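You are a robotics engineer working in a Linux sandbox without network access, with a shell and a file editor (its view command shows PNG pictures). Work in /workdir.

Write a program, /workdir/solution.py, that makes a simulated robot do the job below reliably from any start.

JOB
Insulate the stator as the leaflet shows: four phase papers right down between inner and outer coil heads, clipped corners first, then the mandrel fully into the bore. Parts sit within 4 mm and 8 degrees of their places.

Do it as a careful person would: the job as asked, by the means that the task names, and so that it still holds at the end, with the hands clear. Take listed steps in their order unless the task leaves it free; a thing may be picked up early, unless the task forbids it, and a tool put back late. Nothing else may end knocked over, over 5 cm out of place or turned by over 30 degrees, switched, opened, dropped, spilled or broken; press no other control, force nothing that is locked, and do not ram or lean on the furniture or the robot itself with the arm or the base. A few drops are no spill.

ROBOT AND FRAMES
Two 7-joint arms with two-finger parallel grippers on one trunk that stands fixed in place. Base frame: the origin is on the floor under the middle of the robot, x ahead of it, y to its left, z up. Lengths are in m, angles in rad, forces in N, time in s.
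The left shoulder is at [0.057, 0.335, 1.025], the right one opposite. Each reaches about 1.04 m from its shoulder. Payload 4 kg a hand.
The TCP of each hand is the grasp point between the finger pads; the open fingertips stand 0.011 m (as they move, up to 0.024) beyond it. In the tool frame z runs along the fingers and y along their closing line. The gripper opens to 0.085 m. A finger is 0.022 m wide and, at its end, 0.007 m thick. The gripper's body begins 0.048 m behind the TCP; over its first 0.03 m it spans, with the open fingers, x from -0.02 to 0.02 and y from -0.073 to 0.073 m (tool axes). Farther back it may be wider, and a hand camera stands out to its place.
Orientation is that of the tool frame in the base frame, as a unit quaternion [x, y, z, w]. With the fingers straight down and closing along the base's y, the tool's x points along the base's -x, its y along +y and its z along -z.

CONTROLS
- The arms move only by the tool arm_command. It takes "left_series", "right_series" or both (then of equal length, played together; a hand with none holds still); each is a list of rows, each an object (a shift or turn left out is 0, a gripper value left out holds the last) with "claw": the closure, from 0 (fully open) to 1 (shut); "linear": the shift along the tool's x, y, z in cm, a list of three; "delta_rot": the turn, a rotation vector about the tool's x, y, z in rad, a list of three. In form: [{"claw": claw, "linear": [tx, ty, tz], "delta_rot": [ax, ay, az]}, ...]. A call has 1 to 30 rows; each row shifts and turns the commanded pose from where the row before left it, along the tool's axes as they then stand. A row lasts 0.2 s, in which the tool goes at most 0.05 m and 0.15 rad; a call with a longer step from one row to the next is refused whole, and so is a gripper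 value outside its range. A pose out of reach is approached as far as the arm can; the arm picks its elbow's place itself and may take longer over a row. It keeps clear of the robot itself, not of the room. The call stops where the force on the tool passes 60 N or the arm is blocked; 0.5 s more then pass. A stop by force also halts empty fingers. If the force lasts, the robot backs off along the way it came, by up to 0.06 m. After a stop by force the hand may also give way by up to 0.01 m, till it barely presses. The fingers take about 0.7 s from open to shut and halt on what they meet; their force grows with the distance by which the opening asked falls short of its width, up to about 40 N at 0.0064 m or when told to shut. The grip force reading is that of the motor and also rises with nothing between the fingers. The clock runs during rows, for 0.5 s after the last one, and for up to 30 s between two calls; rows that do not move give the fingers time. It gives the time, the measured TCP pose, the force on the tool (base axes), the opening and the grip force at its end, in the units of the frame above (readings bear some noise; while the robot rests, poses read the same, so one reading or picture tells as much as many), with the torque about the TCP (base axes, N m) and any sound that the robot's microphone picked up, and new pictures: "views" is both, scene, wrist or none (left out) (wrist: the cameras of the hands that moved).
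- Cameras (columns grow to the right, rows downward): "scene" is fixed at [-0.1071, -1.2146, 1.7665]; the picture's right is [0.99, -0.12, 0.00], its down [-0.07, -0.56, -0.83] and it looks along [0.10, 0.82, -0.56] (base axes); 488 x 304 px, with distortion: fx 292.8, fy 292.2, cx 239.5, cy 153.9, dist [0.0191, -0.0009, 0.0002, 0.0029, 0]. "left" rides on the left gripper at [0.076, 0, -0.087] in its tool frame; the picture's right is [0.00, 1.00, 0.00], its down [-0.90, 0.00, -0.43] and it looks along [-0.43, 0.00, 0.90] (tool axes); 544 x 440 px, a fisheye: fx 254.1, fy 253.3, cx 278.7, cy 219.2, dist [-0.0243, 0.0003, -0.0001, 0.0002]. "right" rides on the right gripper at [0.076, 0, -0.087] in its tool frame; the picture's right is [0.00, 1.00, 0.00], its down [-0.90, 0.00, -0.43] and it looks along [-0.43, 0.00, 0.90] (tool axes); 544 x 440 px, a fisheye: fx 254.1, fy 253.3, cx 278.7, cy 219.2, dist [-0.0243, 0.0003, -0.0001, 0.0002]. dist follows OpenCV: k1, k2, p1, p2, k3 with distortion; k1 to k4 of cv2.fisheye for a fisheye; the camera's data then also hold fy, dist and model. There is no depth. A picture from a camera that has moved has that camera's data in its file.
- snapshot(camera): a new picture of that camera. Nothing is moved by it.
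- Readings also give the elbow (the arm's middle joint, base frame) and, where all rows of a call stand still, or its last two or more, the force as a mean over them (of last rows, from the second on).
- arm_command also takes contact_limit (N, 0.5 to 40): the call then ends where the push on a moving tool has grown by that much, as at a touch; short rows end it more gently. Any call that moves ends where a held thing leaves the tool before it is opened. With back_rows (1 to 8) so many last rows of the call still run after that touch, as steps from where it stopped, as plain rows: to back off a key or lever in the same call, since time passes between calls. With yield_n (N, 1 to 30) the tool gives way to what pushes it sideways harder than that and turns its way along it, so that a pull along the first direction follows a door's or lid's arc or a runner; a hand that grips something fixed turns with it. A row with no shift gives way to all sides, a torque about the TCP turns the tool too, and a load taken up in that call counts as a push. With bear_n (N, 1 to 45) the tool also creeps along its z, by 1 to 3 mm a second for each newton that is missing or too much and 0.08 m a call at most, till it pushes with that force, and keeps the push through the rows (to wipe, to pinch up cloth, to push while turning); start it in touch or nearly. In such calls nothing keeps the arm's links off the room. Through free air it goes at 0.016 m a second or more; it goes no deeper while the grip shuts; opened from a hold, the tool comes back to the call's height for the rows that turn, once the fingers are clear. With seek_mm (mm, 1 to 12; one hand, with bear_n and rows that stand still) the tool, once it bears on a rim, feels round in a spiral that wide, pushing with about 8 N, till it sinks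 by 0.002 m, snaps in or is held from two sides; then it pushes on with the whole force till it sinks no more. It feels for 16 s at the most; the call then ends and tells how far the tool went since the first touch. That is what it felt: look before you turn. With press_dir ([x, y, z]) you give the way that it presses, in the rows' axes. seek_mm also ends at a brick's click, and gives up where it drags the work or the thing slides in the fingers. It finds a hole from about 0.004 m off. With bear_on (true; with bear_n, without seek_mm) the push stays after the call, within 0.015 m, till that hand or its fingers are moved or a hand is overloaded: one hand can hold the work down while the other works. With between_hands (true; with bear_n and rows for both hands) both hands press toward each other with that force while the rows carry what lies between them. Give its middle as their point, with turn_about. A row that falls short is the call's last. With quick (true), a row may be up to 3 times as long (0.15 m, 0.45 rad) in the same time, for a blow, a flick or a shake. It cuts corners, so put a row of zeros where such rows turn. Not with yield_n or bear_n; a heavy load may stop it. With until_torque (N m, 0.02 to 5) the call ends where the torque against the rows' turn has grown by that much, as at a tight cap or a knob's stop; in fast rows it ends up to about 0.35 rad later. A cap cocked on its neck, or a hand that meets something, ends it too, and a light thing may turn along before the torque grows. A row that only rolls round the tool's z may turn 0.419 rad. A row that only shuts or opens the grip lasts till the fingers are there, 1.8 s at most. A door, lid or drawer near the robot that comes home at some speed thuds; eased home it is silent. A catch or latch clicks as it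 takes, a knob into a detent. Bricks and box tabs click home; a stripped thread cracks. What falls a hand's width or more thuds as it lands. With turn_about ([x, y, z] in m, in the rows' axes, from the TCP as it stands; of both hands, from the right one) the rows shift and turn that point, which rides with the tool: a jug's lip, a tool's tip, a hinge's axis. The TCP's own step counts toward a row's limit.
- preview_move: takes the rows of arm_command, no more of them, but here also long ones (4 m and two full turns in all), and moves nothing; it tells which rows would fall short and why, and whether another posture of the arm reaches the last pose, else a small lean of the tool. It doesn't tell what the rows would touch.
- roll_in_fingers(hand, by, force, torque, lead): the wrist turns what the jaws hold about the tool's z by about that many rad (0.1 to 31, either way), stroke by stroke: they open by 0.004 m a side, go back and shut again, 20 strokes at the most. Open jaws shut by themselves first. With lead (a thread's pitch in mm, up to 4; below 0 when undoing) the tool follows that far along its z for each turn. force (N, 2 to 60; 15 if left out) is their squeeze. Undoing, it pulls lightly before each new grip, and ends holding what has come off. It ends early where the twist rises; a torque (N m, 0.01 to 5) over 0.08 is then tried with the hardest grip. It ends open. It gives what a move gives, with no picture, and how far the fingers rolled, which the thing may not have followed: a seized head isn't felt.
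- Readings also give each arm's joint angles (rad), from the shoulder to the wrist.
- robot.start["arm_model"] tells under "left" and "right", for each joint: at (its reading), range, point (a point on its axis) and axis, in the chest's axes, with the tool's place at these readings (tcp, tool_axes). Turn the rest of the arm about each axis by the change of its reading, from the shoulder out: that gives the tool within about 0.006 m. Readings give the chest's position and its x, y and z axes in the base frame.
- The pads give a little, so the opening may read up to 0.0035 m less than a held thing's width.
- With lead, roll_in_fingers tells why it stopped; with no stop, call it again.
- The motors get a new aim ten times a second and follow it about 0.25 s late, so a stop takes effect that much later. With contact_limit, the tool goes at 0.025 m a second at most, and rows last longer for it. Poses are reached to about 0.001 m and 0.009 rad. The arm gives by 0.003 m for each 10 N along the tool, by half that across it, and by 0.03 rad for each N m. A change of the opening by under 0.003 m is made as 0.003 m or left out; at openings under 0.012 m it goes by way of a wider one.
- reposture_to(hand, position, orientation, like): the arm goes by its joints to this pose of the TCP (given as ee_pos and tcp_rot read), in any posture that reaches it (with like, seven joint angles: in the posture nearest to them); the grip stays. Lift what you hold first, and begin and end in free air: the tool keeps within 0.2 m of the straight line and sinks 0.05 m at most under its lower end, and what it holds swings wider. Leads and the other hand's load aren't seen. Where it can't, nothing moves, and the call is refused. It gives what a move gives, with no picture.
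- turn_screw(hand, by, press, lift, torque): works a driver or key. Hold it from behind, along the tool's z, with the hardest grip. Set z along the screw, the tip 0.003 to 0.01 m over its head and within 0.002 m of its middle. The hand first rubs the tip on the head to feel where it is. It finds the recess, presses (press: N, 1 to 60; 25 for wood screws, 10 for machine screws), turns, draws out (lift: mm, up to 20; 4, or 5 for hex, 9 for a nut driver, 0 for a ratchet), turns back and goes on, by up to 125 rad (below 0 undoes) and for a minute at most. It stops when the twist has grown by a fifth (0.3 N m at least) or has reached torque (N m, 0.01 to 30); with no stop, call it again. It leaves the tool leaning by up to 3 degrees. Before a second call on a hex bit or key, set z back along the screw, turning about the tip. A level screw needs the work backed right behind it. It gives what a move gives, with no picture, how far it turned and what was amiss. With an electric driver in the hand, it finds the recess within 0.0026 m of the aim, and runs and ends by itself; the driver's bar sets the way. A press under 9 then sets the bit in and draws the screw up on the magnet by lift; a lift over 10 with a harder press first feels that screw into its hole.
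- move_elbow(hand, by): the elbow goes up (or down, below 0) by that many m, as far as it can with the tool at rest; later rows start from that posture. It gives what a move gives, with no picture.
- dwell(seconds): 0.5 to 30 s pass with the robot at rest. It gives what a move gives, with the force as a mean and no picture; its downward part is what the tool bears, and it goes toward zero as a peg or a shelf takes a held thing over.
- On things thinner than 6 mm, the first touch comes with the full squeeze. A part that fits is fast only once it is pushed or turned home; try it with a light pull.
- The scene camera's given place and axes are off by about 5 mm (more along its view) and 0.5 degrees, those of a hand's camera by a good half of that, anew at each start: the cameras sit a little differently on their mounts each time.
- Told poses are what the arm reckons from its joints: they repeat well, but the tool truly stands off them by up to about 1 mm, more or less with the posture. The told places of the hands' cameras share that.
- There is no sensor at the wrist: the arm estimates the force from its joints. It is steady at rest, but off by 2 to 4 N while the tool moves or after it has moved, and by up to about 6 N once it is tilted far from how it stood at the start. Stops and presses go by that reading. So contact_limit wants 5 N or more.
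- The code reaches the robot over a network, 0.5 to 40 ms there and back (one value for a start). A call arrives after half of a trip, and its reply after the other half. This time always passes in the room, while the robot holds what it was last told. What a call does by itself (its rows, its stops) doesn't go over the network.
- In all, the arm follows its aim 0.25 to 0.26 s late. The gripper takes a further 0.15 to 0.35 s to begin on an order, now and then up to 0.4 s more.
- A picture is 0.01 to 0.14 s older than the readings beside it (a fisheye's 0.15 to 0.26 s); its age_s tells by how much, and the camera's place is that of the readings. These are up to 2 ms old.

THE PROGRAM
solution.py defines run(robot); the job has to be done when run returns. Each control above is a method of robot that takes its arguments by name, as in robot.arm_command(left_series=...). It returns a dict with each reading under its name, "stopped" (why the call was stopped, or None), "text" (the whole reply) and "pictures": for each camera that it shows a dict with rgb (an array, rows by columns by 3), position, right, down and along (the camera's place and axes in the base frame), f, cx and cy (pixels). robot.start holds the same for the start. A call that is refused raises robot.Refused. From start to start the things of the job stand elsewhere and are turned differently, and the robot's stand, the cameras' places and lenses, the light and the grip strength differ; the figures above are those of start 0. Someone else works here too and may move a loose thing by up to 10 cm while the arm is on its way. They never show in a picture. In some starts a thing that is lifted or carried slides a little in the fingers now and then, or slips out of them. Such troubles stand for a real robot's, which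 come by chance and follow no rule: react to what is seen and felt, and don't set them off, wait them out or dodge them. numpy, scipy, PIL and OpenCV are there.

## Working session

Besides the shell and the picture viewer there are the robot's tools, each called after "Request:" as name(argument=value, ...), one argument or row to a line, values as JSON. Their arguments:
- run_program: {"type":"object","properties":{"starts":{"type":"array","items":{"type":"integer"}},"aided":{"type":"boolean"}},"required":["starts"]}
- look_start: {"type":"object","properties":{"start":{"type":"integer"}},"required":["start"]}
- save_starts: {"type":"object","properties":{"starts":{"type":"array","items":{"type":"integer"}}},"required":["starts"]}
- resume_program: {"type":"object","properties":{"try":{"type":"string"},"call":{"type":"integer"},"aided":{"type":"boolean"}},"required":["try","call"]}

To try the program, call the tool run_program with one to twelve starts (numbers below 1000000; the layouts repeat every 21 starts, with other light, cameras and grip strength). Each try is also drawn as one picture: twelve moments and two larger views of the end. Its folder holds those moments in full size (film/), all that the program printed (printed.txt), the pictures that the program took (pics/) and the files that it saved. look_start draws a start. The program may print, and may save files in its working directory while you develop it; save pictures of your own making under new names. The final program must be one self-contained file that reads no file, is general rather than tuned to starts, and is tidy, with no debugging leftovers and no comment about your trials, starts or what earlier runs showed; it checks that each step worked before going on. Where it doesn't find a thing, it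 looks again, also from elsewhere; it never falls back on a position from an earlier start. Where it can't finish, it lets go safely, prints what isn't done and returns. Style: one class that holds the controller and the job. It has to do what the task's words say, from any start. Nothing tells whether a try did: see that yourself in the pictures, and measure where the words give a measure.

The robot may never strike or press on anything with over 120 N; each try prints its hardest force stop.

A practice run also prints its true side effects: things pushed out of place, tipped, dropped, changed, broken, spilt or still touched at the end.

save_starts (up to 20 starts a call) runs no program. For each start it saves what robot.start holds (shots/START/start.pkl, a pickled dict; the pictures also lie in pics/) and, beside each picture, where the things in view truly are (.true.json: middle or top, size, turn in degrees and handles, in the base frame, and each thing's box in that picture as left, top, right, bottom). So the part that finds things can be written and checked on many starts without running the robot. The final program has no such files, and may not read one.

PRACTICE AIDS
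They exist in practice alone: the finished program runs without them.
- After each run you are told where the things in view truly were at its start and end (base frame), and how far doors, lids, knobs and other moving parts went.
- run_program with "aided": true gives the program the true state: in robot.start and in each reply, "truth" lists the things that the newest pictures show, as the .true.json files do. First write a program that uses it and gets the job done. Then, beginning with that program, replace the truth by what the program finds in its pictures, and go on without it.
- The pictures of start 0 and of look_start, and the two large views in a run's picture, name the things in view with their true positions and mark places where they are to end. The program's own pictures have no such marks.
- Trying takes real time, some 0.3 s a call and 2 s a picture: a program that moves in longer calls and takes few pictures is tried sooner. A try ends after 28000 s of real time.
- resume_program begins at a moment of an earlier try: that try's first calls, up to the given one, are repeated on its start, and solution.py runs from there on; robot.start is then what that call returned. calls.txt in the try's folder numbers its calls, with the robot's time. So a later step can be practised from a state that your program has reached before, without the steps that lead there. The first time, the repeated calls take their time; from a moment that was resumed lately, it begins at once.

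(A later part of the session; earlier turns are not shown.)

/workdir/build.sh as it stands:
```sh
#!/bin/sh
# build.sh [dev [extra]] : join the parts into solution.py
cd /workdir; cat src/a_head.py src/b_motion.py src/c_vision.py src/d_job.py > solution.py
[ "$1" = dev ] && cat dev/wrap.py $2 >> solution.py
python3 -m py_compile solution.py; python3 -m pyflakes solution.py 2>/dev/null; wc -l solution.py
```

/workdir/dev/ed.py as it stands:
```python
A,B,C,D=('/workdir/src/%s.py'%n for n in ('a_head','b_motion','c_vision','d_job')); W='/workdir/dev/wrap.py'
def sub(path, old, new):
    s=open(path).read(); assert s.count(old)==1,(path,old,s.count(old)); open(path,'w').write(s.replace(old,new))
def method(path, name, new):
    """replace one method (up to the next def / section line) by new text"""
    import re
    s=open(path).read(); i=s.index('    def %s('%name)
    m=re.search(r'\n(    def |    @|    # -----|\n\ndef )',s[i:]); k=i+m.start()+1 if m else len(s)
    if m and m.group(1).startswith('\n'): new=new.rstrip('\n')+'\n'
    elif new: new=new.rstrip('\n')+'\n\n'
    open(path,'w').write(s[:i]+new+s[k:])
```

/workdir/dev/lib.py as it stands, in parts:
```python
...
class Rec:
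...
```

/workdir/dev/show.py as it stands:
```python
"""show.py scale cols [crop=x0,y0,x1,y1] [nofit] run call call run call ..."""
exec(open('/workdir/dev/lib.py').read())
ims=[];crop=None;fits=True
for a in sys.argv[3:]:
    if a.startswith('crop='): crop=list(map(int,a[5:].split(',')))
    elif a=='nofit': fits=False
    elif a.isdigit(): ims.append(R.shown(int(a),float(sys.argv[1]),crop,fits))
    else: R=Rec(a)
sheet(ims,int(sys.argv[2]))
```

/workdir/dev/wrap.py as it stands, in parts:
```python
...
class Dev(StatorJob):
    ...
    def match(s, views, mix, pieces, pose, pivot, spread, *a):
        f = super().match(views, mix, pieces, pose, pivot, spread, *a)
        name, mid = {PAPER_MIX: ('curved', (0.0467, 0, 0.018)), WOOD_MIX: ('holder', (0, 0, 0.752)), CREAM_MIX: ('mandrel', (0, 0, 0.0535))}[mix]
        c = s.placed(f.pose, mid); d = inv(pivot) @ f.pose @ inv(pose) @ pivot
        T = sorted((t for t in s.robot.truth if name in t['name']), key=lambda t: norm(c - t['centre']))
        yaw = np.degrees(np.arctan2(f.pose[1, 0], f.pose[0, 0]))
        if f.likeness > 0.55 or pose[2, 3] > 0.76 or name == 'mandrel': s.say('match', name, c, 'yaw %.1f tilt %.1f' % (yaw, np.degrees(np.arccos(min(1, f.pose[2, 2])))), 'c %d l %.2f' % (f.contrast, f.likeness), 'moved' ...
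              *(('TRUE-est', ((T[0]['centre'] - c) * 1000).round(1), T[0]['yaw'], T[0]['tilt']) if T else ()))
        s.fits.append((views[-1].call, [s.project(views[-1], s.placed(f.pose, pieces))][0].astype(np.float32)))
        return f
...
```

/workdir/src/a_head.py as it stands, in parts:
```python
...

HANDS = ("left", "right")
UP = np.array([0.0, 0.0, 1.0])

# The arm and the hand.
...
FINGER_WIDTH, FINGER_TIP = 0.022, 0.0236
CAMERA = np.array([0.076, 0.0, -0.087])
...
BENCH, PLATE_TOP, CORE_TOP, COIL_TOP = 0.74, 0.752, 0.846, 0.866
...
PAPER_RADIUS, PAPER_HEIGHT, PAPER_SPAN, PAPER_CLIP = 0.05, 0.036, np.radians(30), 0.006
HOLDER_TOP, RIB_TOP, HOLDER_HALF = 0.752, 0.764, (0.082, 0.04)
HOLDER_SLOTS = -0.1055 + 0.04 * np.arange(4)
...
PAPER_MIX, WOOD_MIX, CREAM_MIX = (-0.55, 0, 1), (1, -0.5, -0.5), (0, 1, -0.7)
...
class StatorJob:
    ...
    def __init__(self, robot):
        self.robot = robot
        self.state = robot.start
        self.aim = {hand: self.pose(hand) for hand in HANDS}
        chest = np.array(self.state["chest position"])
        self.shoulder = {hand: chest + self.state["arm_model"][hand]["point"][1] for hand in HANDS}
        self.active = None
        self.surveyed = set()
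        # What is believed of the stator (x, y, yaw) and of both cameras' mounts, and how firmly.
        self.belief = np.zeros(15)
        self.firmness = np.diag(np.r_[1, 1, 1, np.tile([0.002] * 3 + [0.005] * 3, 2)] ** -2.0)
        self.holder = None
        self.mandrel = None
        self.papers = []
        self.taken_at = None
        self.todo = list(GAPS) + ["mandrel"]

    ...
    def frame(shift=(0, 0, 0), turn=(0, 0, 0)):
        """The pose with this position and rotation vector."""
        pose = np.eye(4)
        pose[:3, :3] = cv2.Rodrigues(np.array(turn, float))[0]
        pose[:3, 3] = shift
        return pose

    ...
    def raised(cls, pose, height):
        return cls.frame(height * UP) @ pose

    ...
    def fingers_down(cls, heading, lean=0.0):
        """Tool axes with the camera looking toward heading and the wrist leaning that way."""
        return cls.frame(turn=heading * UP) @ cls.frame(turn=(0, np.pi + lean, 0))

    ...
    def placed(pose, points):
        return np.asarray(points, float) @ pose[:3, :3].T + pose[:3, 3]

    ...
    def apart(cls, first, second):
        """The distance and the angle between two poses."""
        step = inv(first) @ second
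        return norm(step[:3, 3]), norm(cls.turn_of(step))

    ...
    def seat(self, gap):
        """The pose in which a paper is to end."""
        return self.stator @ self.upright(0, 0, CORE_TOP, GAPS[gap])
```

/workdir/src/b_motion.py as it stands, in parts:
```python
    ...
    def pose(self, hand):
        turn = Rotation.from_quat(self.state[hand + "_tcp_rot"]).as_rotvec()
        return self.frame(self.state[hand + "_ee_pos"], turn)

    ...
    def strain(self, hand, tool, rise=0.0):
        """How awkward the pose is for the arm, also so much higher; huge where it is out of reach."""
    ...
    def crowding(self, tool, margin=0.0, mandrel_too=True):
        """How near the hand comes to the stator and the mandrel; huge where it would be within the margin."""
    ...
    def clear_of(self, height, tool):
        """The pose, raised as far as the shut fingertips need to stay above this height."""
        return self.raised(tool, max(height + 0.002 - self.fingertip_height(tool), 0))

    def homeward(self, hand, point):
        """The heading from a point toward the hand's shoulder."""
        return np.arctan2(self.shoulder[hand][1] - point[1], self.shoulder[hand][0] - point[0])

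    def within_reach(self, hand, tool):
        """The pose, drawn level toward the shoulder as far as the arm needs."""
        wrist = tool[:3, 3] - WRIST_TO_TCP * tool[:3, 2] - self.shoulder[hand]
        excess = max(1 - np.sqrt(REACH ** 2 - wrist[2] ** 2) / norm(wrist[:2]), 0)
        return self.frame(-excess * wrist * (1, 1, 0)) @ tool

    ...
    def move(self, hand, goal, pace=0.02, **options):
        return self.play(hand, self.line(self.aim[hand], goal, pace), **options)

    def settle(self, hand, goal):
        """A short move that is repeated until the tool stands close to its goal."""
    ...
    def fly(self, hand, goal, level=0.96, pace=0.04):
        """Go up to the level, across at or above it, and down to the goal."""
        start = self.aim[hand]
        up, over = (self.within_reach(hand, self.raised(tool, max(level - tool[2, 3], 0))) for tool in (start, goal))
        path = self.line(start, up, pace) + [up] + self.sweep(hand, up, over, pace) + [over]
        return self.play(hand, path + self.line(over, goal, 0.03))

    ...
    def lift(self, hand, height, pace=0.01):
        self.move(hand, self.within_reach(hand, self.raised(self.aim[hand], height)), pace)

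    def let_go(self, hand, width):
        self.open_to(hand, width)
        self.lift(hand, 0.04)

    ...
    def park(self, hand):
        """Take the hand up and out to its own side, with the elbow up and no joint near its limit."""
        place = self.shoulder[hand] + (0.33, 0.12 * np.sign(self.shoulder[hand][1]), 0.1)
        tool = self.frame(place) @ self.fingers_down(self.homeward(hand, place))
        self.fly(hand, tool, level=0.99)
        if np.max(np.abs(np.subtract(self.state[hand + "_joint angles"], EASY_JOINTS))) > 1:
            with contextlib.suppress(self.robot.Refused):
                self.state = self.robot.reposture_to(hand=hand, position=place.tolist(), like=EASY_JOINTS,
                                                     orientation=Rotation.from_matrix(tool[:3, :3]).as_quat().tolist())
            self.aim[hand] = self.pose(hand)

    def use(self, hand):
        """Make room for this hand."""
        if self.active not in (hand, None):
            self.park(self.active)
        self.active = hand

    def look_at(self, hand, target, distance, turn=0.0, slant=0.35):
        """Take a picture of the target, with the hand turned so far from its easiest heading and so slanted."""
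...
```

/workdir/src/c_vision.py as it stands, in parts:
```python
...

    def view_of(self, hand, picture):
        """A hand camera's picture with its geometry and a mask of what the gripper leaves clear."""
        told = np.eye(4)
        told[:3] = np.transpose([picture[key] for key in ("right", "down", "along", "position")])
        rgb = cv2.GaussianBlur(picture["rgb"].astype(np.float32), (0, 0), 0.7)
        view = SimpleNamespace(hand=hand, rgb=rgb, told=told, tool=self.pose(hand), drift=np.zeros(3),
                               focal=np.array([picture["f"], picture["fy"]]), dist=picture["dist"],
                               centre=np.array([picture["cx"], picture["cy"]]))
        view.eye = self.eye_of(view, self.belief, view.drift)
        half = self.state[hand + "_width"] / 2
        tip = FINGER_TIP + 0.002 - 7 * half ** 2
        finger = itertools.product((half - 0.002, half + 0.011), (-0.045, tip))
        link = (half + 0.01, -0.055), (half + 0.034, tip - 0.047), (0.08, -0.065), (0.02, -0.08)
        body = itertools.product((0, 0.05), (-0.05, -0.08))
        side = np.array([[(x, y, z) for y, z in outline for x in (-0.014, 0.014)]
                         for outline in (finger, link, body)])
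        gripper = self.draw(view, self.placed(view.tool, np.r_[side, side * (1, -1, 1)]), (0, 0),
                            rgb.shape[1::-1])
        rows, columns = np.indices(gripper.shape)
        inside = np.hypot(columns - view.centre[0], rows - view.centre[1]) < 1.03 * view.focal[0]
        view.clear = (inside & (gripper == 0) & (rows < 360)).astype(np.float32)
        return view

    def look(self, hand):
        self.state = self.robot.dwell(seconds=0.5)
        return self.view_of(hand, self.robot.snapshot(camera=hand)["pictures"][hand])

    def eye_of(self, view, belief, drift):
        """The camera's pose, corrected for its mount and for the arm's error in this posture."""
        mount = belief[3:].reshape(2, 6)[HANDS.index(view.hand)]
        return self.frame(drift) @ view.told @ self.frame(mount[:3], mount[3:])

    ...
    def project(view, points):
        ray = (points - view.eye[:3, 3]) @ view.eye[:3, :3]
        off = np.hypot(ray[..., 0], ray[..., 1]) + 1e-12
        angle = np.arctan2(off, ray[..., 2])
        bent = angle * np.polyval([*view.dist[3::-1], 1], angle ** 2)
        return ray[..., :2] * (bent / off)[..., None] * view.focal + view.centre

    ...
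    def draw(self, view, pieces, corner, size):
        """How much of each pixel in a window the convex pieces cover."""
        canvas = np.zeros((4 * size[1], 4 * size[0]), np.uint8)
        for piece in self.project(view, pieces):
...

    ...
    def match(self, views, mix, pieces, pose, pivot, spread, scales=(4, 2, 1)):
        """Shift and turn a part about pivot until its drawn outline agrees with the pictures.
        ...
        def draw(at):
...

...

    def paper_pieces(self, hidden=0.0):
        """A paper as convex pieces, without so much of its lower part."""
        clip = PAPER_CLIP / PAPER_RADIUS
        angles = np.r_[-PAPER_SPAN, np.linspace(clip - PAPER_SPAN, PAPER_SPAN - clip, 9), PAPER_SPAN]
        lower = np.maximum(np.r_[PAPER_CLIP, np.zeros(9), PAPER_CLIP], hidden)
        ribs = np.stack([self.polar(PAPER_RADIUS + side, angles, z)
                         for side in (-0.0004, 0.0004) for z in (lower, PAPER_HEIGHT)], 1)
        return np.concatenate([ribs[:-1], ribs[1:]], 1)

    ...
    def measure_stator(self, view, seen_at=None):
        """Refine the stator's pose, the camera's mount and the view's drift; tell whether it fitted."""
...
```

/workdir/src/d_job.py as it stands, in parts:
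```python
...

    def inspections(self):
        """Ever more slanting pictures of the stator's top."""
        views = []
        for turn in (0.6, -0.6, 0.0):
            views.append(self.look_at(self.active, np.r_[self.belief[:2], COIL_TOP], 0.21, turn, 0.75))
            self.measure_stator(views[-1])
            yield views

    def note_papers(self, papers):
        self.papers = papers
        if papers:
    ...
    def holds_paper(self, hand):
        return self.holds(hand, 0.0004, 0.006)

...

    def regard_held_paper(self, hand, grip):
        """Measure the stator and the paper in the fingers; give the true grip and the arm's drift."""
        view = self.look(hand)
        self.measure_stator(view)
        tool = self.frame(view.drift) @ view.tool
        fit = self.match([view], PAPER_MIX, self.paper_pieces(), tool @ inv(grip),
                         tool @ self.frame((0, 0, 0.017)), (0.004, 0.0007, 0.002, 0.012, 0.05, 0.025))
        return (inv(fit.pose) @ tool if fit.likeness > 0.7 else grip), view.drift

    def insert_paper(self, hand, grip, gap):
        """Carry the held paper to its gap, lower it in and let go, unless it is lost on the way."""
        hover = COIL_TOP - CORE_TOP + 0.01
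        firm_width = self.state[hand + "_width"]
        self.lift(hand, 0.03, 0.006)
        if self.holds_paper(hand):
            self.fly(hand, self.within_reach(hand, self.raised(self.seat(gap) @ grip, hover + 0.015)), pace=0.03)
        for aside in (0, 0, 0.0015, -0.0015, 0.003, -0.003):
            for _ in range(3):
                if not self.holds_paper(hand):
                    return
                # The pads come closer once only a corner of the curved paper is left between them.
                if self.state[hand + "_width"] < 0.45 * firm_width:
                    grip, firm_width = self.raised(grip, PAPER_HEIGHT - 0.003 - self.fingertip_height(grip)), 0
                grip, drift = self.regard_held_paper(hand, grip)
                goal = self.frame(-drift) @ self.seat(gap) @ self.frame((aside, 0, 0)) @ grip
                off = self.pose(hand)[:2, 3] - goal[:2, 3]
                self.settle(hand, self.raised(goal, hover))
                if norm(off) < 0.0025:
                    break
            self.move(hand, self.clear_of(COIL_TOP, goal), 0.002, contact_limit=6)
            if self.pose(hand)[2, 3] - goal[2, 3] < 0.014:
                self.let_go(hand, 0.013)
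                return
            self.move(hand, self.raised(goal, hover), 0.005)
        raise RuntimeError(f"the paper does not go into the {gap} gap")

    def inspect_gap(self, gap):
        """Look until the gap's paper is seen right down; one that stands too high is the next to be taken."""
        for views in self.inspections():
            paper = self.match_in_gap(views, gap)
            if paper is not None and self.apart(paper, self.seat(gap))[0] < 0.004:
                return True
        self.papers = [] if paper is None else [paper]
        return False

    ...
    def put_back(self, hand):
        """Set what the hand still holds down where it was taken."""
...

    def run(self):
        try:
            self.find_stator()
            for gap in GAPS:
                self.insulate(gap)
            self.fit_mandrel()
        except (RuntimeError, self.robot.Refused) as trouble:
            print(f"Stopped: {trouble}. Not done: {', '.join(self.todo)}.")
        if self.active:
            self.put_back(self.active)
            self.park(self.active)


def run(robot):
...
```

```bash
cd /workdir; echo == 50; awk '/PLAN right/{f=1} f' runs/021_start50/log.txt | grep -v "stator ok\|spot" | head -14 | cut -c1-250; echo == 47; awk '/PLAN far/{f=1} f' runs/021_start47/log.txt | grep -v "spot" | head -14 | cut -c1-220; echo == 48;  grep "PLAN\|NOT\|shut\|INSPECT" runs/021_start48/log.txt | cut -c1-170
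```

```text
== 50
 43   78.4 PLAN right left 0 lean 20 at -7
 45   84.8 play left 21  ok [0.566 0.198 0.833] err [-0.6  0.3 -0.8] 0.005 [0.3, 0.0, 1.9] 0.0201 [0.56 1.06 2.11] [ 0.8  0.8  0.6  1.5 -0.1  1.  -1.7] 
 47   85.8 match curved [0.5633 0.204  0.77  ] yaw -4.5 tilt 0.0 c 76 l 0.96 moved [-1.4 -1.1  0. ] [0.  0.  0.2] TRUE-est [-0.3  2.   0. ] -5.0 0
 50   89.8 play left 6 {'contact_limit': 7} ok [0.565 0.197 0.793] err [-0.6 -0.  -0.1] 0.006 [-0.2, -0.9, 3.2] 0.0201 [0.55 0.98 2.16] [ 0.8  0.9  0.6  1.5 -0.1  0.9 -1.8] 
 51   91.1 shut 0.0024 22.7 [0.1, -1.7, 0.6] 
 53   97.9 play left 23  ok [ 0.664 -0.019  0.932] err [ 1.4 -0.9  0.7] 0.004 [-0.6, -0.9, 0.7] 0.0015 [0.64 0.99 0.67] [ 0.7  0.8  0.2  1.1  0.1  1.  -0.6] 
 55   98.9 match curved [ 0.6711 -0.0158  0.9092] yaw -88.8 tilt 6.9 c 116 l 0.96 moved [ 0.9 -1.4 -1. ] [ 0.8 -6.7 -0.7] TRUE-est [ -1.1   0.8 -15.2] -86.0 11
 58  101.4 match curved [ 0.671  -0.0179  0.8931] yaw -89.4 tilt 0.6 c 104 l 0.98 moved [0.6 0.3 0.7] [-0.1  0.8 -0.5] TRUE-est [ -1.    0.9 -15.1] -87.0 4
 62  106.4 play left 11 {'contact_limit': 6} NOT [ 0.661 -0.02   0.894] err [ 0.2 -0.3  7.2] 0.013 [0.8, -2.5, 1.9] 0.0015 [0.6  0.73 0.81] [ 0.7  0.8  0.2  1.3  0.1  0.7 -0.6] stopped in row 11 (left hand): the force on the tool changed by as much a
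 65  108.5 match curved [ 0.67   -0.018   0.8947] yaw -89.5 tilt 0.7 c 104 l 0.97 moved [ 1.2  0.1 -1.6] [-0.  -0.3 -0.1] TRUE-est [ -1.    0.  -16.7] -88.0 4
 67  112.1 play left 10 {'contact_limit': 6} NOT [ 0.66  -0.02   0.894] err [0.3 0.2 6.9] 0.0 [2.2, -3.4, 1.7] 0.002 [0.6  0.72 0.81] [ 0.7  0.8  0.2  1.3  0.1  0.7 -0.6] stopped in row 10 (left hand): the force on the tool changed by as much as was 
 70  114.2 match curved [ 0.6698 -0.0178  0.8934] yaw -89.7 tilt 0.2 c 93 l 0.96 moved [ 0.6  0.6 -0.7] [-0.1  0.2 -0.1] TRUE-est [ -0.8   0.8 -17.4] -89.0 3
 73  118.4 play left 10 {'contact_limit': 6} NOT [ 0.66  -0.021  0.894] err [-0.  -0.   6.5] 0.005 [1.3, -2.1, 1.8] 0.0015 [0.6  0.73 0.81] [ 0.7  0.8  0.2  1.3  0.1  0.7 -0.6] stopped in row 10 (left hand): the force on the tool changed by as much a
 76  120.5 match curved [ 0.6695 -0.0184  0.8937] yaw -89.7 tilt 0.9 c 98 l 0.96 moved [-0.2 -0.1  0. ] [-0.2 -0.8  0.1] TRUE-est [ -0.5   1.4 -16.7] -88.0 2
== 47
 15   36.4 PLAN far left 2 lean 30 at 13
 17   44.1 play left 23  ok [0.596 0.222 0.833] err [-0.4  0.6  0.1] 0.003 [-0.3, 0.6, 0.5] 0.0196 [ 0.56  1.08 -2.13] [ 0.1  0.9  0.3  1.4 -0.8  1.2  2.3] 
 19   45.1 match curved [0.5916 0.2113 0.77  ] yaw -15.1 tilt 0.0 c 94 l 0.97 moved [-0.4 -0.3  0. ] [ 0.   0.  -0.3] TRUE-est [-0.6 -0.3  0. ] -15.0 0
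 21   48.4 play left 7 {'contact_limit': 7} ok [0.596 0.221 0.793] err [ 0.2 -0.1 -0.7] 0.004 [-1.1, 1.2, -0.1] 0.0196 [ 0.56  1.02 -2.19] [ 0.1  0.9  0.3  1.4 -0.8  1.1  2.3] 
 22   49.7 shut 0.0032 26.4 [-1.0, 1.5, 0.0] 
 24   55.3 play left 16  ok [0.718 0.041 0.931] err [ 0.6  0.6 -0.8] 0.004 [-0.3, 1.2, 0.4] 0.0032 [ 0.68  1.23 -1.4 ] [ 0.3  1.   0.4  0.8 -0.8  1.3  1.5] 
 26   56.3 stator ok [0.6702 0.0305] 0.06 cam [ 1.5 -1.5  0.  -8.5  2.3  1.2] drift [ 0.   0.1 -0.3]
 26   56.3 match curved [0.7175 0.0319 0.9086] yaw -0.1 tilt 2.7 c 149 l 0.96 moved [-0.3  0.1 -0. ] [-0.7 -2.7  0. ] TRUE-est [-0.5 -0.9  0.4] 0.0 2
 30   62.1 play left 12 {'contact_limit': 6} ok [0.718 0.042 0.894] err [ 0.3 -0.4 -0.3] 0.004 [-1.7, 0.9, -0.2] 0.0032 [ 0.66  1.11 -1.51] [ 0.3  1.   0.3  0.9 -0.9  1.2  1.6] 
 33   69.4 play left 20  ok [0.576 0.018 0.955] err [ 0.1 -0.6 -0.2] 0.002 [-1.2, -0.2, 0.8] 0.0128 [0.55 0.85 1.11] [ 1.3  0.8  1.2  1.5 -0.6  0.9 -0.3] 
 35   70.4 stator ok [0.6702 0.0306] 0.05 cam [ 1.7 -1.6  0.1 -9.   1.5  1.5] drift [-0.1  0.  -0.1]
 35   70.4 match curved [0.7173 0.0267 0.864 ] yaw -3.0 tilt 0.0 c 84 l 0.92 moved [ 0.4 -1.4  0. ] [ 0.   0.  -3.1] TRUE-est [-0.3 -0.7  0. ] -2.0 0
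 35   70.4 match curved [0.7167 0.0271 0.872 ] yaw -4.1 tilt 0.0 c 39 l 0.49 moved [-0.1 -0.1  0. ] [ 0.   0.  -4.1] TRUE-est [ 0.3 -1.1 -8. ] -2.0 0
 35   70.4 match curved [0.7166 0.027  0.88  ] yaw -3.8 tilt 0.0 c 38 l 0.52 moved [-0.2 -0.5  0. ] [ 0.   0.  -3.9] TRUE-est [  0.4  -1.  -16. ] -2.0 0
== 48
 16   38.1 PLAN far left 1 lean 30 at 13
 23   50.5 shut 0.0032 16.0 [-0.6, -0.6, 2.8] 
 34   69.8 INSPECT far
 34   69.8 PLAN right left 2 lean 15 at -5
 41   82.6 shut 0.0024 16.0 [-0.2, -0.5, 1.9] 
 54  103.1 INSPECT right
 54  103.1 PLAN near left 1 lean 5 at 0
 61  115.9 shut 0.002 15.3 [0.6, 1.8, 1.5] 
 63  119.2 play left 40  NOT [0.621 0.028 0.93 ] err [ 40.2 184.8  30. ] 2.848 [0.4, 0.9, -0.4] 0.0 [ 0.66  1.33 -1.1 ] [ 0.5  0.9  0.7  0.9 -0.5  1.6 -1.9] stopped in ro
 72  133.7 NOTE inspect failed near
 75  137.3 PLAN near left 0 lean 5 at 0
 82  151.5 shut 0.002 15.5 [1.7, -0.1, 1.6] 
 96  172.0 play left 12 {'contact_limit': 6} NOT [0.621 0.038 0.893] err [ 0.4  1.2 10.8] 0.003 [-0.1, -1.8, 3.2] 0.0024 [ 0.64  1.18 -1.15] [ 0.4  0.8 -0.2  1.   0.   1.
105  180.7 play left 12 {'contact_limit': 6} NOT [0.62  0.036 0.892] err [-0.1 -0.5 10.1] 0.006 [-1.8, -2.6, 2.6] 0.0024 [ 0.66  1.33 -1.03] [ 0.5  0.9 -0.1  0.9  0.1  1.
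111  187.7 play left 12 {'contact_limit': 6} NOT [0.619 0.036 0.893] err [ 0.4 -1.2  8.2] 0.005 [-0.7, 0.7, 2.9] 0.0024 [ 0.68  1.47 -1.  ] [ 0.5  1.  -0.1  0.8  0.2  1.5
122  198.4 play left 14 {'contact_limit': 6} NOT [0.622 0.032 0.894] err [-0.3 -1.4  6.5] 0.007 [-1.4, -1.3, 1.8] 0.0024 [ 0.71  1.67 -0.97] [ 0.6  1.1 -0.   0.6  0.2  1.
130  212.0 INSPECT near
130  212.0 PLAN left left 0 lean 20 at 7
137  221.8 shut 0.0027 16.1 [-0.8, -0.6, 2.0] 
150  241.0 INSPECT left
153  245.3 PLAN mandrel right lean 20
171  278.9 shut 0.042 20.7 [-1.0, 0.4, 0.8] 
173  281.4 play right 18  NOT [0.67  0.029 0.983] err [ -12.  -181.8  -40.3] 0.872 [0.1, -1.4, 0.6] 0.0216 [ 0.65  1.05 -0.02] [ 0.3  0.7 -0.1  1.3  0.4  0.9 -1. ] stoppe
182  295.5 NOTE inspect failed bore
185  299.1 PLAN mandrel right lean 20
193  311.6 shut 0.042 20.7 [-3.0, -0.2, 2.0] 
200  324.1 play right 20 {'contact_limit': 14} NOT [0.669 0.029 0.9  ] err [1.2 0.8 7. ] 0.008 [-3.2, -0.8, 5.4] 0.042 [ 0.62  0.83 -0.02] [ 0.3  0.9 -0.4  1.1  0.4  0.9 
202  327.4 play right 5  NOT [0.67  0.03  0.947] err [-1.1 -0.  -6.2] 0.0 [-1.3, 0.0, 2.3] 0.0604 [ 0.64  0.93 -0.02] [ 0.3  0.8 -0.4  1.1  0.4  0.9 -0.2] 
205  331.2 INSPECT bore
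```

```bash
cd /workdir && awk '$1>=82 && $1<=128' runs/021_start48/log.txt | grep -v "stator ok\|spot" | cut -c1-175 | head -24; python3 dev/slid.py 3.0 019 020 021; python3 dev/show.py 2.4 3 crop=170,130,390,330 021_start48 86 94 021_start47 26 2>&1 | tail -1; python3 -c "
import sys; sys.path.insert(0,'dev')
from lib import *
print(Rec('021_start48').shots)"
```

```text
 82  151.5 shut 0.002 15.5 [1.7, -0.1, 1.6] 
 85  162.2 play left 40  ok [0.62  0.029 0.931] err [ 0.1 -0.2 -0.5] 0.003 [-0.5, 0.0, 0.1] 0.002 [ 0.66  1.33 -1.1 ] [ 0.4  0.9 -0.1  0.9  0.   1.3  1. ] 
 87  163.3 match curved [0.6229 0.0197 0.9095] yaw -179.0 tilt 1.5 c 126 l 0.96 moved [8.6 0.4 0.5] [-0.  -1.4 -0.7] TRUE-est [  0.1   6.3 -15.5] -178.0 0
 92  167.3 match curved [0.6227 0.0274 0.8948] yaw 179.3 tilt 0.4 c 102 l 0.94 moved [0.7 0.  0. ] [-0.4 -0.3  0.4] TRUE-est [  0.3   6.6 -15.8] -179.0 2
 96  172.0 play left 12 {'contact_limit': 6} NOT [0.621 0.038 0.893] err [ 0.4  1.2 10.8] 0.003 [-0.1, -1.8, 3.2] 0.0024 [ 0.64  1.18 -1.15] [ 0.4  0.8 -0.2  1.   0.   1.2  1.
 99  174.1 match curved [0.623  0.0279 0.8941] yaw -179.5 tilt 8.8 c 105 l 0.95 moved [ 0.7 -0.   0.7] [-0.8  9.2 -0.4] TRUE-est [  1.    5.1 -15.1] -178.0 14
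102  176.7 match curved [0.6229 0.0282 0.8947] yaw -179.5 tilt 0.6 c 113 l 0.94 moved [-0.3 -0.4  0.1] [ 0.5  0.3 -0.1] TRUE-est [  1.1   6.8 -13.7] -178.0 5
105  180.7 play left 12 {'contact_limit': 6} NOT [0.62  0.036 0.892] err [-0.1 -0.5 10.1] 0.006 [-1.8, -2.6, 2.6] 0.0024 [ 0.66  1.33 -1.03] [ 0.5  0.9 -0.1  0.9  0.1  1.3  1.
108  182.9 match curved [0.6235 0.0284 0.894 ] yaw -179.2 tilt 5.4 c 110 l 0.96 moved [0.9 0.4 0.9] [ 1.2  5.5 -0.7] TRUE-est [  0.5   6.6 -13. ] -179.0 11
111  187.7 play left 12 {'contact_limit': 6} NOT [0.619 0.036 0.893] err [ 0.4 -1.2  8.2] 0.005 [-0.7, 0.7, 2.9] 0.0024 [ 0.68  1.47 -1.  ] [ 0.5  1.  -0.1  0.8  0.2  1.5  1. 
114  190.0 match curved [0.6217 0.031  0.8927] yaw 179.6 tilt 4.7 c 128 l 0.96 moved [-0.9 -0.6  2.3] [1.3 4.6 0.1] TRUE-est [ 0.3  6.  -9.7] -180.0 12
118  192.9 match curved [0.6242 0.0291 0.8927] yaw 179.4 tilt 1.2 c 112 l 0.97 moved [-0.4 -0.3  1.2] [0.3 1.4 0.6] TRUE-est [-0.2  5.9 -7.7] -179.0 7
122  198.4 play left 14 {'contact_limit': 6} NOT [0.622 0.032 0.894] err [-0.3 -1.4  6.5] 0.007 [-1.4, -1.3, 1.8] 0.0024 [ 0.71  1.67 -0.97] [ 0.6  1.1 -0.   0.6  0.2  1.7  1.
125  206.0 play left 21  ok [0.575 0.016 0.955] err [ 0.5  0.7 -0.1] 0.007 [-0.5, 1.0, 2.0] 0.0128 [0.55 0.86 1.1 ] [ 1.   0.6  0.4  1.5  0.1  0.8 -0.8] 
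127  207.1 match curved [0.6228 0.0303 0.864 ] yaw 179.1 tilt 0.0 c 137 l 0.93 moved [ 0.2 -1.   0. ] [ 0.   0.  -0.7] TRUE-est [0.2 1.7 0. ] 180.0 0
127  207.1 match curved [0.6225 0.0301 0.872 ] yaw 179.2 tilt 0.0 c 122 l 0.94 moved [ 0.5 -0.8  0. ] [ 0.   0.  -0.7] TRUE-est [ 0.5  1.9 -8. ] 180.0 0
127  207.1 match curved [0.6222 0.0297 0.88  ] yaw 179.5 tilt 0.0 c 114 l 0.94 moved [ 0.8 -0.7  0. ] [ 0.   0.  -0.4] TRUE-est [  0.8   2.3 -16. ] 180.0 0
128  210.9 play left 16  ok [0.624 0.112 0.955] err [-0.3  0.1  0.2] 0.009 [-1.2, -0.1, 0.2] 0.0128 [ 0.55  0.86 -1.1 ] [-0.   0.6 -0.3  1.5 -0.2  0.8  0.9] 
019_start40 56 curved world [  43.9  -19.1 -154. ] tool [ -8.4  10.  160.7] w 0.0064 0.02 dt 8.6
019_start42 55 curved world [-4.6 -0.5 -0.3] tool [-0.2  4.7  0.2] w 0.0059 0.0027 dt 4.4
019_start42 119 curved world [-5.  -0.5  0.4] tool [ 0.1  5.  -0.4] w 0.0059 0.0027 dt 5.3
019_start42 156 curved world [  28.3   -0.3 -163.9] tool [-15.6  -7.5 165.4] w 0.0062 0.0199 dt 8.0
019_start43 65 curved world [  35.9  -34.  -153. ] tool [ -8.5  16.5 159.7] w 0.0064 0.02 dt 7.5
020_start40 66 curved world [-0.1  1.6 -4.4] tool [-1.9  0.1  4.3] w 0.002 0.002 dt 11.4
020_start40 111 mandrel world [  72.  -149.  -123.1] tool [ -6.2 157.7 132.8] w 0.042 0.0 dt 8.2
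021_start44 45 curved world [ -0.9   1.7 -18.1] tool [-7.1 -1.7 16.7] w 0.0026 0.0007 dt 7.6
021_start44 129 mandrel world [ 127.1  -54.6 -124.6] tool [-37.3 137.3 120.1] w 0.0416 0.0 dt 7.7
021_start45 49 curved world [116.7 -63.5 -63.1] tool [ 48.6 107.3  88.1] w 0.003 0.0 dt 6.7
021_start45 81 curved world [1.  1.4 0.9] tool [ 0.9 -1.6 -0.6] w 0.003 0.0022 dt 8.7
021_start48 66 curved world [ 87.9 -34.3 -71.2] tool [44.7 45.6 99.4] w 0.002 0.0 dt 9.1
021_start48 87 curved world [  0.4  -1.3 -15. ] tool [ 0.  -0.3 15.1] w 0.002 0.002 dt 11.8
021_start48 176 mandrel world [  27.1  -95.7 -123.2] tool [-120.5   64.8   79.6] w 0.042 0.0 dt 7.8
021_start50 55 curved world [ -3.4   2.  -14. ] tool [-8.  -2.  11.9] w 0.0024 0.0015 dt 7.8
021_start54 47 curved world [134.2   2.3 -68.3] tool [ 92.9   8.5 118.3] w 0.0027 0.0 dt 8.2
021_start54 68 curved world [133.1   1.7 -68.9] tool [ 90.8   8.5 118.9] w 0.0027 0.0 dt 9.6
92 carries
KeyError: 'camera'
[7, 10, 13, 16, 20, 27, 34, 38, 45, 54, 58, 66, 69, 72, 75, 79, 87, 92, 99, 102, 108, 114, 118, 127, 130, 134, 141, 150, 153, 157, 160, 163, 167, 176, 179, 182, 185, 189, 197, 205]
```

```bash
cd /workdir && python3 - <<'E'
import sys; sys.path.insert(0,'dev')
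from ed import *
sub(A,'''HANDS = ("left", "right")
''','''HANDS = ("left", "right")
OTHER = {"left": "right", "right": "left"}
''')
sub(A,'''        self.active = None
''','''        self.active = None
        self.parked = set()
''')
sub(B,'''        self.fly(hand, tool, level=0.99)
''','''        self.fly(hand, tool, level=0.99)
        self.parked.add(hand)
''')
method(B,'use','''    def use(self, hand):
        """Make room for this hand."""
        if OTHER[hand] not in self.parked:
            self.park(OTHER[hand])
        self.parked.discard(hand)
        self.active = hand
''')
method(B,'look_at','''    def vantage(self, hand, target, distance, turn, slant):
        """A pose for a picture of the target, so slanted and turned so far from the hand's easiest heading."""
        choices = []
        for lean, share, back in itertools.product(np.radians(np.arange(0, 61, 5)), (1, 0.75, 0.5, 0), (0, 0.05, 0.1)):
            tool = self.fingers_down(self.homeward(hand, target) + share * turn, lean)
            tool[:3, 3] = target - self.placed(tool, CAMERA + (distance + back) * np.array([-0.13, 0, 0.99]))
            cost = ((lean - slant) / 0.3) ** 2 + 3 * (1 - share) + 40 * back + self.strain(hand, tool)
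            tool = self.within_reach(hand, tool)
            choices.append((cost + self.crowding(tool, 0.03), tool))
        return min(choices, key=lambda choice: choice[0])[1]

    def look_at(self, hand, target, distance, turn=0.0, slant=0.35):
        self.use(hand)
        self.fly(hand, self.vantage(hand, target, distance, turn, slant), level=0.94)
        return self.look(hand)

    def watch(self, hand):
        """Bring the idle hand's camera to look at the stator from its own side."""
        self.parked.discard(hand)
        turn = 0.7 if hand == "right" else -0.7
        self.fly(hand, self.vantage(hand, np.r_[self.belief[:2], COIL_TOP], 0.36, turn, 1.0))
''')
method(C,'view_of','''    def view_of(self, hand, picture):
        """A hand camera's picture with its geometry and a mask of what the grippers leave clear."""
        told = np.eye(4)
        told[:3] = np.transpose([picture[key] for key in ("right", "down", "along", "position")])
        rgb = cv2.GaussianBlur(picture["rgb"].astype(np.float32), (0, 0), 0.7)
        view = SimpleNamespace(hand=hand, rgb=rgb, told=told, tool=self.pose(hand), drift=np.zeros(3),
                               focal=np.array([picture["f"], picture["fy"]]), dist=picture["dist"],
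                               centre=np.array([picture["cx"], picture["cy"]]))
        view.eye = self.eye_of(view, self.belief, view.drift)
        pieces = [self.gripper_pieces(side) for side in HANDS if side == hand or side == self.active]
        gripper = self.draw(view, np.concatenate(pieces), (0, 0), rgb.shape[1::-1])
        rows, columns = np.indices(gripper.shape)
        inside = np.hypot(columns - view.centre[0], rows - view.centre[1]) < 1.03 * view.focal[0]
        view.clear = (inside & (gripper == 0) & (rows < 360)).astype(np.float32)
        return view
''')
sub(C,'''    def paper_pieces(''','''    def gripper_pieces(self, hand):
        """A gripper as it stands now, as convex pieces with a margin."""
        half = self.state[hand + "_width"] / 2
        tip = FINGER_TIP + 0.002 - 7 * half ** 2
        finger = itertools.product((half - 0.002, half + 0.011), (-0.045, tip))
        link = (half + 0.01, -0.055), (half + 0.034, tip - 0.047), (0.08, -0.065), (0.02, -0.08)
        body = itertools.product((0, 0.05), (-0.05, -0.08))
        side = np.array([[(x, y, z) for y, z in outline for x in (-0.014, 0.014)]
                         for outline in (finger, link, body)])
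        return self.placed(self.pose(hand), np.r_[side, side * (1, -1, 1)])

    def paper_pieces(''')
sub(D,'''    def inspections(''','''    def both_views(self, hand):
        """Pictures of the stator from the working hand and from the watching one."""
        views = [self.look(side) for side in (hand, OTHER[hand])]
        for view in views:
            self.measure_stator(view)
        return views

    def inspections(''')
method(D,'regard_held_paper','''    def regard_held_paper(self, hand, grip):
        """Measure the paper, which may have slid in the fingers; give the true grip and the arm's drift."""
        views = self.both_views(hand)
        tool = self.frame(views[0].drift) @ views[0].tool
        fit = max((self.match(views, PAPER_MIX, self.paper_pieces(), self.raised(tool @ inv(grip), -slide),
                              tool @ self.frame((0, 0, 0.017)), (0.004, 0.0007, 0.004, 0.012, 0.08, 0.03), (3, 2, 1))
                   for slide in (0, 0.008, 0.016)), key=lambda fit: fit.likeness)
        return (inv(fit.pose) @ tool if fit.likeness > 0.7 else grip), views[0].drift
''')
method(D,'insert_paper','''    def insert_paper(self, hand, grip, gap):
        """Carry the held paper to its gap, lower it in and let go, unless it is lost on the way."""
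        hover = COIL_TOP - CORE_TOP + 0.01
        self.lift(hand, 0.03, 0.006)
        if self.holds_paper(hand):
            self.fly(hand, self.within_reach(hand, self.raised(self.seat(gap) @ grip, hover + 0.015)), pace=0.03)
        if self.holds_paper(hand):
            self.watch(OTHER[hand])
        for aside in (0, 0, 0.0015, -0.0015, 0.003, -0.003):
            for _ in range(3):
                if not self.holds_paper(hand):
                    return
                grip, drift = self.regard_held_paper(hand, grip)
                goal = self.frame(-drift) @ self.seat(gap) @ self.frame((aside, 0, 0)) @ grip
                off = self.pose(hand)[:2, 3] - goal[:2, 3]
                self.settle(hand, self.within_reach(hand, self.raised(goal, hover)))
                if norm(off) < 0.002:
                    break
            self.move(hand, self.clear_of(COIL_TOP, goal), 0.002, contact_limit=6)
            if self.pose(hand)[2, 3] - goal[2, 3] < 0.013:
                self.let_go(hand, 0.013)
                return
            self.move(hand, self.raised(goal, hover), 0.005)
        raise RuntimeError(f"the paper does not go into the {gap} gap")
''')
method(D,'inspections','''    def inspections(self):
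        """Ever more pictures of the stator's top: from where both hands stand, then slanting ones."""
        if not self.parked:
            yield self.both_views(self.active)
        views = []
        for turn in (0.6, -0.6, 0.0):
            views.append(self.look_at(self.active, np.r_[self.belief[:2], COIL_TOP], 0.21, turn, 0.75))
            self.measure_stator(views[-1])
            yield views
''')
sub(D,'''            if paper is not None and self.apart(paper, self.seat(gap))[0] < 0.004:''','''            if paper is not None and self.apart(paper @ PAPER_MIDDLE, self.seat(gap) @ PAPER_MIDDLE)[0] < 0.0028:''')
sub(D,'one that stands too high is the next to be taken','one that stands off its place is the next to be taken')
sub(A,'''HOLDER_TOP, RIB_TOP''','''PAPER_MIDDLE = np.array([[1, 0, 0, 0.0467], [0, 1, 0, 0], [0, 0, 1, PAPER_HEIGHT / 2], [0, 0, 0, 1]])
HOLDER_TOP, RIB_TOP''')
sub(D,'''        if self.active:
            self.put_back(self.active)
            self.park(self.active)
''','''        if self.active:
            self.use(self.active)
            self.put_back(self.active)
            self.park(self.active)
''')
sub(W,"s.fits.append((views[-1].call, [s.project(views[-1], s.placed(f.pose, pieces))][0].astype(np.float32)))","s.fits += [(v.call, s.project(v, s.placed(f.pose, pieces)).astype(np.float32)) for v in views if f.likeness > 0.5]")
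E
./build.sh dev
```

```text
1079 solution.py
```

Request:
run_program(
  starts=[48,50],
  aided=true,
)

```text
start 48: the program ran to its end; ended at 311 s after 174 calls; force stops 0; side effects: none; picture: runs/022_start48/film.png
truly, at the start (base frame, m): curved phase paper middle [0.583, 0.192, 0.77], turned 16.0 degrees; curved phase paper middle [0.622, 0.202, 0.77], turned 16.0 degrees; curved phase paper middle [0.66, 0.213, 0.77], turned 16.0 degrees; curved phase paper middle [0.699, 0.224, 0.77], turned 16.0 degrees; short stepped mandrel middle [0.657, -0.152, 0.793], turned -78.0 degrees
truly, at the end (base frame, m): curved phase paper middle [0.669, 0.077, 0.864], turned 92.0 degrees; curved phase paper middle [0.717, 0.033, 0.864], turned 3.0 degrees; curved phase paper middle [0.624, 0.031, 0.864], turned 179.0 degrees; curved phase paper middle [0.672, -0.017, 0.864], turned -88.0 degrees; short stepped mandrel middle [0.671, 0.03, 0.869], turned -32.0 degrees; ball bearing middle [0.56, -0.44, 0.744], turned -90.0 degrees; ball bearing middle [0.56, -0.51, 0.744], turned -90.0 degrees; preload washer middle [0.56, -0.59, 0.759], turned -90.0 degrees; cream terminal board middle [0.61, 0.48, 0.751], turned -10.0 degrees; washer rest middle [0.56, -0.59, 0.749], turned -90.0 degrees
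truly, parts that move: brown spares mailer right inner wall turns from 90 (shut) to 0 (open) degrees: 0 at the start, 0 to 0 on the way, 0 at the end; brown spares mailer right wall top turns from 90 (shut) to 0 (open) degrees: 0 at the start, 0 to 0 on the way, 0 at the end
ERR [4.4, 2.2, 2.4, 2.0] 1.7 todo [] time 311.1 calls 175

start 50: the program ran to its end; ended at 301 s after 171 calls; force stops 0; side effects: none; picture: runs/022_start50/film.png
truly, at the start (base frame, m): curved phase paper middle [0.565, 0.206, 0.77], turned -5.0 degrees; curved phase paper middle [0.604, 0.202, 0.77], turned -5.0 degrees; curved phase paper middle [0.644, 0.199, 0.77], turned -5.0 degrees; curved phase paper middle [0.684, 0.195, 0.77], turned -5.0 degrees; short stepped mandrel middle [0.726, -0.175, 0.793], turned -63.0 degrees; phase paper holder middle [0.623, 0.201, 0.752], turned -5.0 degrees
truly, at the end (base frame, m): curved phase paper middle [0.671, -0.017, 0.864], turned -90.0 degrees; curved phase paper middle [0.623, 0.029, 0.864], turned 180.0 degrees; curved phase paper middle [0.717, 0.031, 0.864], turned 2.0 degrees; curved phase paper middle [0.67, 0.077, 0.864], turned 90.0 degrees; short stepped mandrel middle [0.67, 0.03, 0.869], turned -42.0 degrees; ball bearing middle [0.56, -0.44, 0.744], turned -90.0 degrees; ball bearing middle [0.56, -0.51, 0.744], turned -90.0 degrees; preload washer middle [0.56, -0.59, 0.759], turned -90.0 degrees; washer rest middle [0.56, -0.59, 0.749], turned -90.0 degrees; cream terminal board middle [0.61, 0.48, 0.751], turned -10.0 degrees
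truly, parts that move: brown spares mailer right inner wall turns from 90 (shut) to 0 (open) degrees: 0 at the start, 0 to 0 on the way, 0 at the end; brown spares mailer right wall top turns from 90 (shut) to 0 (open) degrees: 0 at the start, 0 to 0 on the way, 0 at the end
ERR [1.5, 0.9, 0.6, 0.8] 0.7 todo [] time 301.2 calls 172
```

```bash
cd /workdir && awk '/PLAN far/{f=1} f' runs/022_start48/log.txt | grep -v "spot" | head -36 | cut -c1-185; python3 dev/slid.py 3 022; cat dev/show.py
```

```text
 16   38.7 PLAN far left 1 lean 30 at 13
 18   45.8 play left 18  ok [0.62  0.212 0.833] err [ 0.1 -0.4 -0.7] 0.006 [-0.8, 0.4, 2.2] 0.0201 [ 0.51  0.74 -1.84] [-0.4  0.8 -0.5  1.6 -0.2  0.6  1.4] 
 20   46.9 match curved [0.6218 0.2006 0.77  ] yaw 15.0 tilt 0.0 c 91 l 0.97 moved [-0.4 -0.3  0. ] [0.  0.  0.4] TRUE-est [0.2 1.4 0. ] 16.0 0
 22   50.0 play left 6 {'contact_limit': 7} ok [0.62  0.211 0.793] err [-0.2  0.2 -0.7] 0.005 [-1.6, 0.3, 1.8] 0.0201 [ 0.51  0.68 -1.93] [-0.4  0.9 -0.5  1.6 -0.2  0.5  1.4] 
 23   51.3 shut 0.0032 15.8 [-0.7, -0.4, 2.2] 
 25   56.7 play left 15  ok [0.718 0.04  0.932] err [-0.2 -0.5  0.3] 0.004 [-1.3, -0.2, 2.3] 0.0032 [ 0.68  1.24 -1.39] [ 0.1  1.  -0.5  0.8 -0.1  1.2  1.2] 
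 26   61.5 play right 21  ok [ 0.592 -0.196  0.997] err [ 0.2 -1.3 -0.9] 0.005 [-0.9, 1.2, 2.2] 0.0852 [0.48 1.11 2.15] [-0.4  0.6 -0.3  1.7 -1.   1.   2.1] 
 30   63.6 stator ok [0.6698 0.0283] -0.06 cam [-2.  -0.8  0.5 -4.2  3.8 -2. ] drift [-0.2  0.1 -0.3]
 30   63.6 stator ok [0.6698 0.0285] 0.02 cam [ 0.5  1.1 -4.6 -3.5 -0.9  3.2] drift [-0.1 -0.3  0.3]
 30   63.6 match curved [0.7169 0.0271 0.908 ] yaw 0.5 tilt 2.7 c 86 l 0.90 moved [ 0.2 -0.2  1.1] [ 0.4  2.7 -0.6] TRUE-est [0.1 2.9 1. ] 2.0 1
 30   63.6 match curved [0.7169 0.0271 0.9069] yaw 0.4 tilt 2.6 c 86 l 0.87 moved [ 3.5 -0.3 -5.1] [ 0.5  2.6 -0.4] TRUE-est [0.1 2.9 2.1] 2.0 1
 30   63.6 match curved [0.7161 0.0254 0.8949] yaw 0.7 tilt 5.4 c 76 l 0.84 moved [ 1.3  0.5 -1.3] [-0.1  5.4 -1.1] TRUE-est [ 0.9  4.6 14.1] 2.0 1
 32   68.5 play left 13 {'contact_limit': 6} ok [0.718 0.04  0.894] err [ 0.6  0.  -0.4] 0.005 [0.4, -0.1, 1.5] 0.0032 [ 0.68  1.2  -1.39] [ 0.1  1.1 -0.4  0.8 -0.1  1.2  1.2] 
 38   73.5 stator ok [0.6698 0.0285] 0.03 cam [-2.1 -0.8  0.6 -4.4  4.3 -3.3] drift [-0.1  0.1 -0.1]
 38   73.5 stator ok [0.6698 0.0285] 0.07 cam [ 0.4  0.9 -5.2 -4.4 -0.8  4. ] drift [-0.1 -0.2  0.2]
 38   73.5 match curved [0.7163 0.0311 0.864 ] yaw 2.3 tilt 0.0 c 106 l 0.89 moved [-0.2  0.8  0. ] [0.  0.  2.2] TRUE-est [0.7 1.9 0. ] 3.0 0
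 38   73.5 match curved [0.7163 0.0308 0.872 ] yaw 2.6 tilt 0.0 c 96 l 0.86 moved [-0.2  0.2  0. ] [0.  0.  2.6] TRUE-est [ 0.7  2.2 -8. ] 3.0 0
 38   73.5 match curved [0.7162 0.0308 0.88  ] yaw 3.3 tilt 0.0 c 90 l 0.84 moved [-0.1 -0.3  0. ] [0.  0.  3.2] TRUE-est [  0.8   2.2 -16. ] 3.0 0
 38   73.5 INSPECT far
 38   73.5 PLAN right left 2 lean 15 at -5
 39   78.5 play right 21  ok [ 0.391 -0.455  1.125] err [ 0.2 -0.3  0.1] 0.005 [-0.7, 1.4, -1.8] 0.0852 [ 0.54  1.54 -0.  ] [-0.2  0.1  0.2  1.5 -0.   1.5  0. ] 
 42   88.8 play left 39  ok [0.702 0.219 0.833] err [ 1.1 -0.3 -0.6] 0.004 [-0.3, 1.0, 0.6] 0.0201 [0.7  1.49 2.14] [ 0.4  1.1  0.3  0.7 -0.1  1.5 -2. ] 
 44   89.9 match curved [0.6972 0.2218 0.77  ] yaw 16.6 tilt 0.0 c 70 l 0.93 moved [-1.6  0.1  0. ] [0.  0.  1.4] TRUE-est [-0.2  1.2  0. ] 16.0 0
 46   93.0 play left 6 {'contact_limit': 7} ok [0.701 0.218 0.793] err [-0.   0.6 -0.2] 0.003 [-0.3, 0.2, 1.5] 0.0201 [0.69 1.42 2.18] [ 0.4  1.2  0.3  0.7 -0.1  1.4 -2. ] 
 47   94.4 shut 0.0024 15.2 [-0.7, -0.3, 1.8] 
 48   96.5 play left 6  NOT [0.701 0.219 0.823] err [ 0.7 -0.   0.2] 0.002 [-0.8, -0.3, -0.9] 0.0 [0.7  1.48 2.16] [ 0.4  1.2  0.3  0.7 -0.1  1.5 -2. ] stopped in row 6 (left hand): the
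 49   97.3 play left 23  NOT [0.575 0.016 0.955] err [ 124.7  203.  -101.7] 1.717 [0.7, 1.0, 1.0] 0.0 [0.55 0.86 1.1 ] [ 0.4  1.1  0.3  0.6 -0.1  1.5 -2. ] stopped in row 1 (left hand):
 51   98.3 stator BAD [0.6698 0.0285] 0.07 cam [-2.1 -0.7  0.6 -4.4  4.4 -3.9] drift [0. 0. 0.]
 51   98.3 match curved [ 0.6698 -0.0182  0.864 ] yaw -89.9 tilt 0.0 c 0 l 0.00 moved [0. 0. 0.] [ 0.  0. -0.] TRUE-est [47.2 51.2  0. ] 3.0 0
 51   98.3 match curved [ 0.6698 -0.0182  0.872 ] yaw -89.9 tilt 0.0 c 0 l 0.00 moved [0. 0. 0.] [ 0.  0. -0.] TRUE-est [47.2 51.2 -8. ] 3.0 0
 51   98.3 match curved [ 0.6698 -0.0182  0.88  ] yaw -89.9 tilt 0.0 c 0 l 0.00 moved [0. 0. 0.] [ 0.  0. -0.] TRUE-est [ 47.2  51.2 -16. ] 3.0 0
 53  106.4 play left 34  ok [0.624 0.112 0.955] err [ 0.1 -0.1  0.1] 0.002 [-1.1, -0.6, 1.2] 0.0 [ 0.55  0.86 -1.1 ] [-0.1  0.7 -0.6  1.4  0.   0.8  0.8] 
 55  107.4 stator ok [0.6697 0.0285] 0.07 cam [-2.2 -0.7  0.6 -4.4  4.7 -4.1] drift [ 0.1  0.  -0.1]
 55  107.4 match curved [ 0.6722 -0.0185  0.864 ] yaw -87.3 tilt 0.0 c -6 l -0.13 moved [0.3 0.3 0. ] [0.  0.  2.6] TRUE-est [44.8 51.5  0. ] 3.0 0
 55  107.4 match curved [ 0.673  -0.0181  0.872 ] yaw -86.4 tilt 0.0 c 6 l 0.17 moved [-0.1  0.3  0. ] [0.  0.  3.5] TRUE-est [44.  51.1 -8. ] 3.0 0
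 55  107.4 match curved [ 0.6724 -0.0181  0.88  ] yaw -86.8 tilt 0.0 c 0 l -0.01 moved [-0.1  0.   0. ] [0.  0.  3.1] TRUE-est [ 44.6  51.1 -16. ] 3.0 0
022_start48 51 curved world [ -0.7   2.6 -61. ] tool [-13.1   0.1  59.6] w 0.0024 0.0 dt 3.9
022_start50 54 curved world [133.1  10.3 -68.3] tool [ 91.8   8.3 118.2] w 0.0024 0.0 dt 7.6
12 carries
"""show.py scale cols [crop=x0,y0,x1,y1] [nofit] run call call run call ..."""
exec(open('/workdir/dev/lib.py').read())
ims=[];crop=None;fits=True
for a in sys.argv[3:]:
    if a.startswith('crop='): crop=list(map(int,a[5:].split(',')))
    elif a=='nofit': fits=False
    elif a.isdigit(): ims.append(R.shown(int(a),float(sys.argv[1]),crop,fits))
    else: R=Rec(a)
sheet(ims,int(sys.argv[2]))
```

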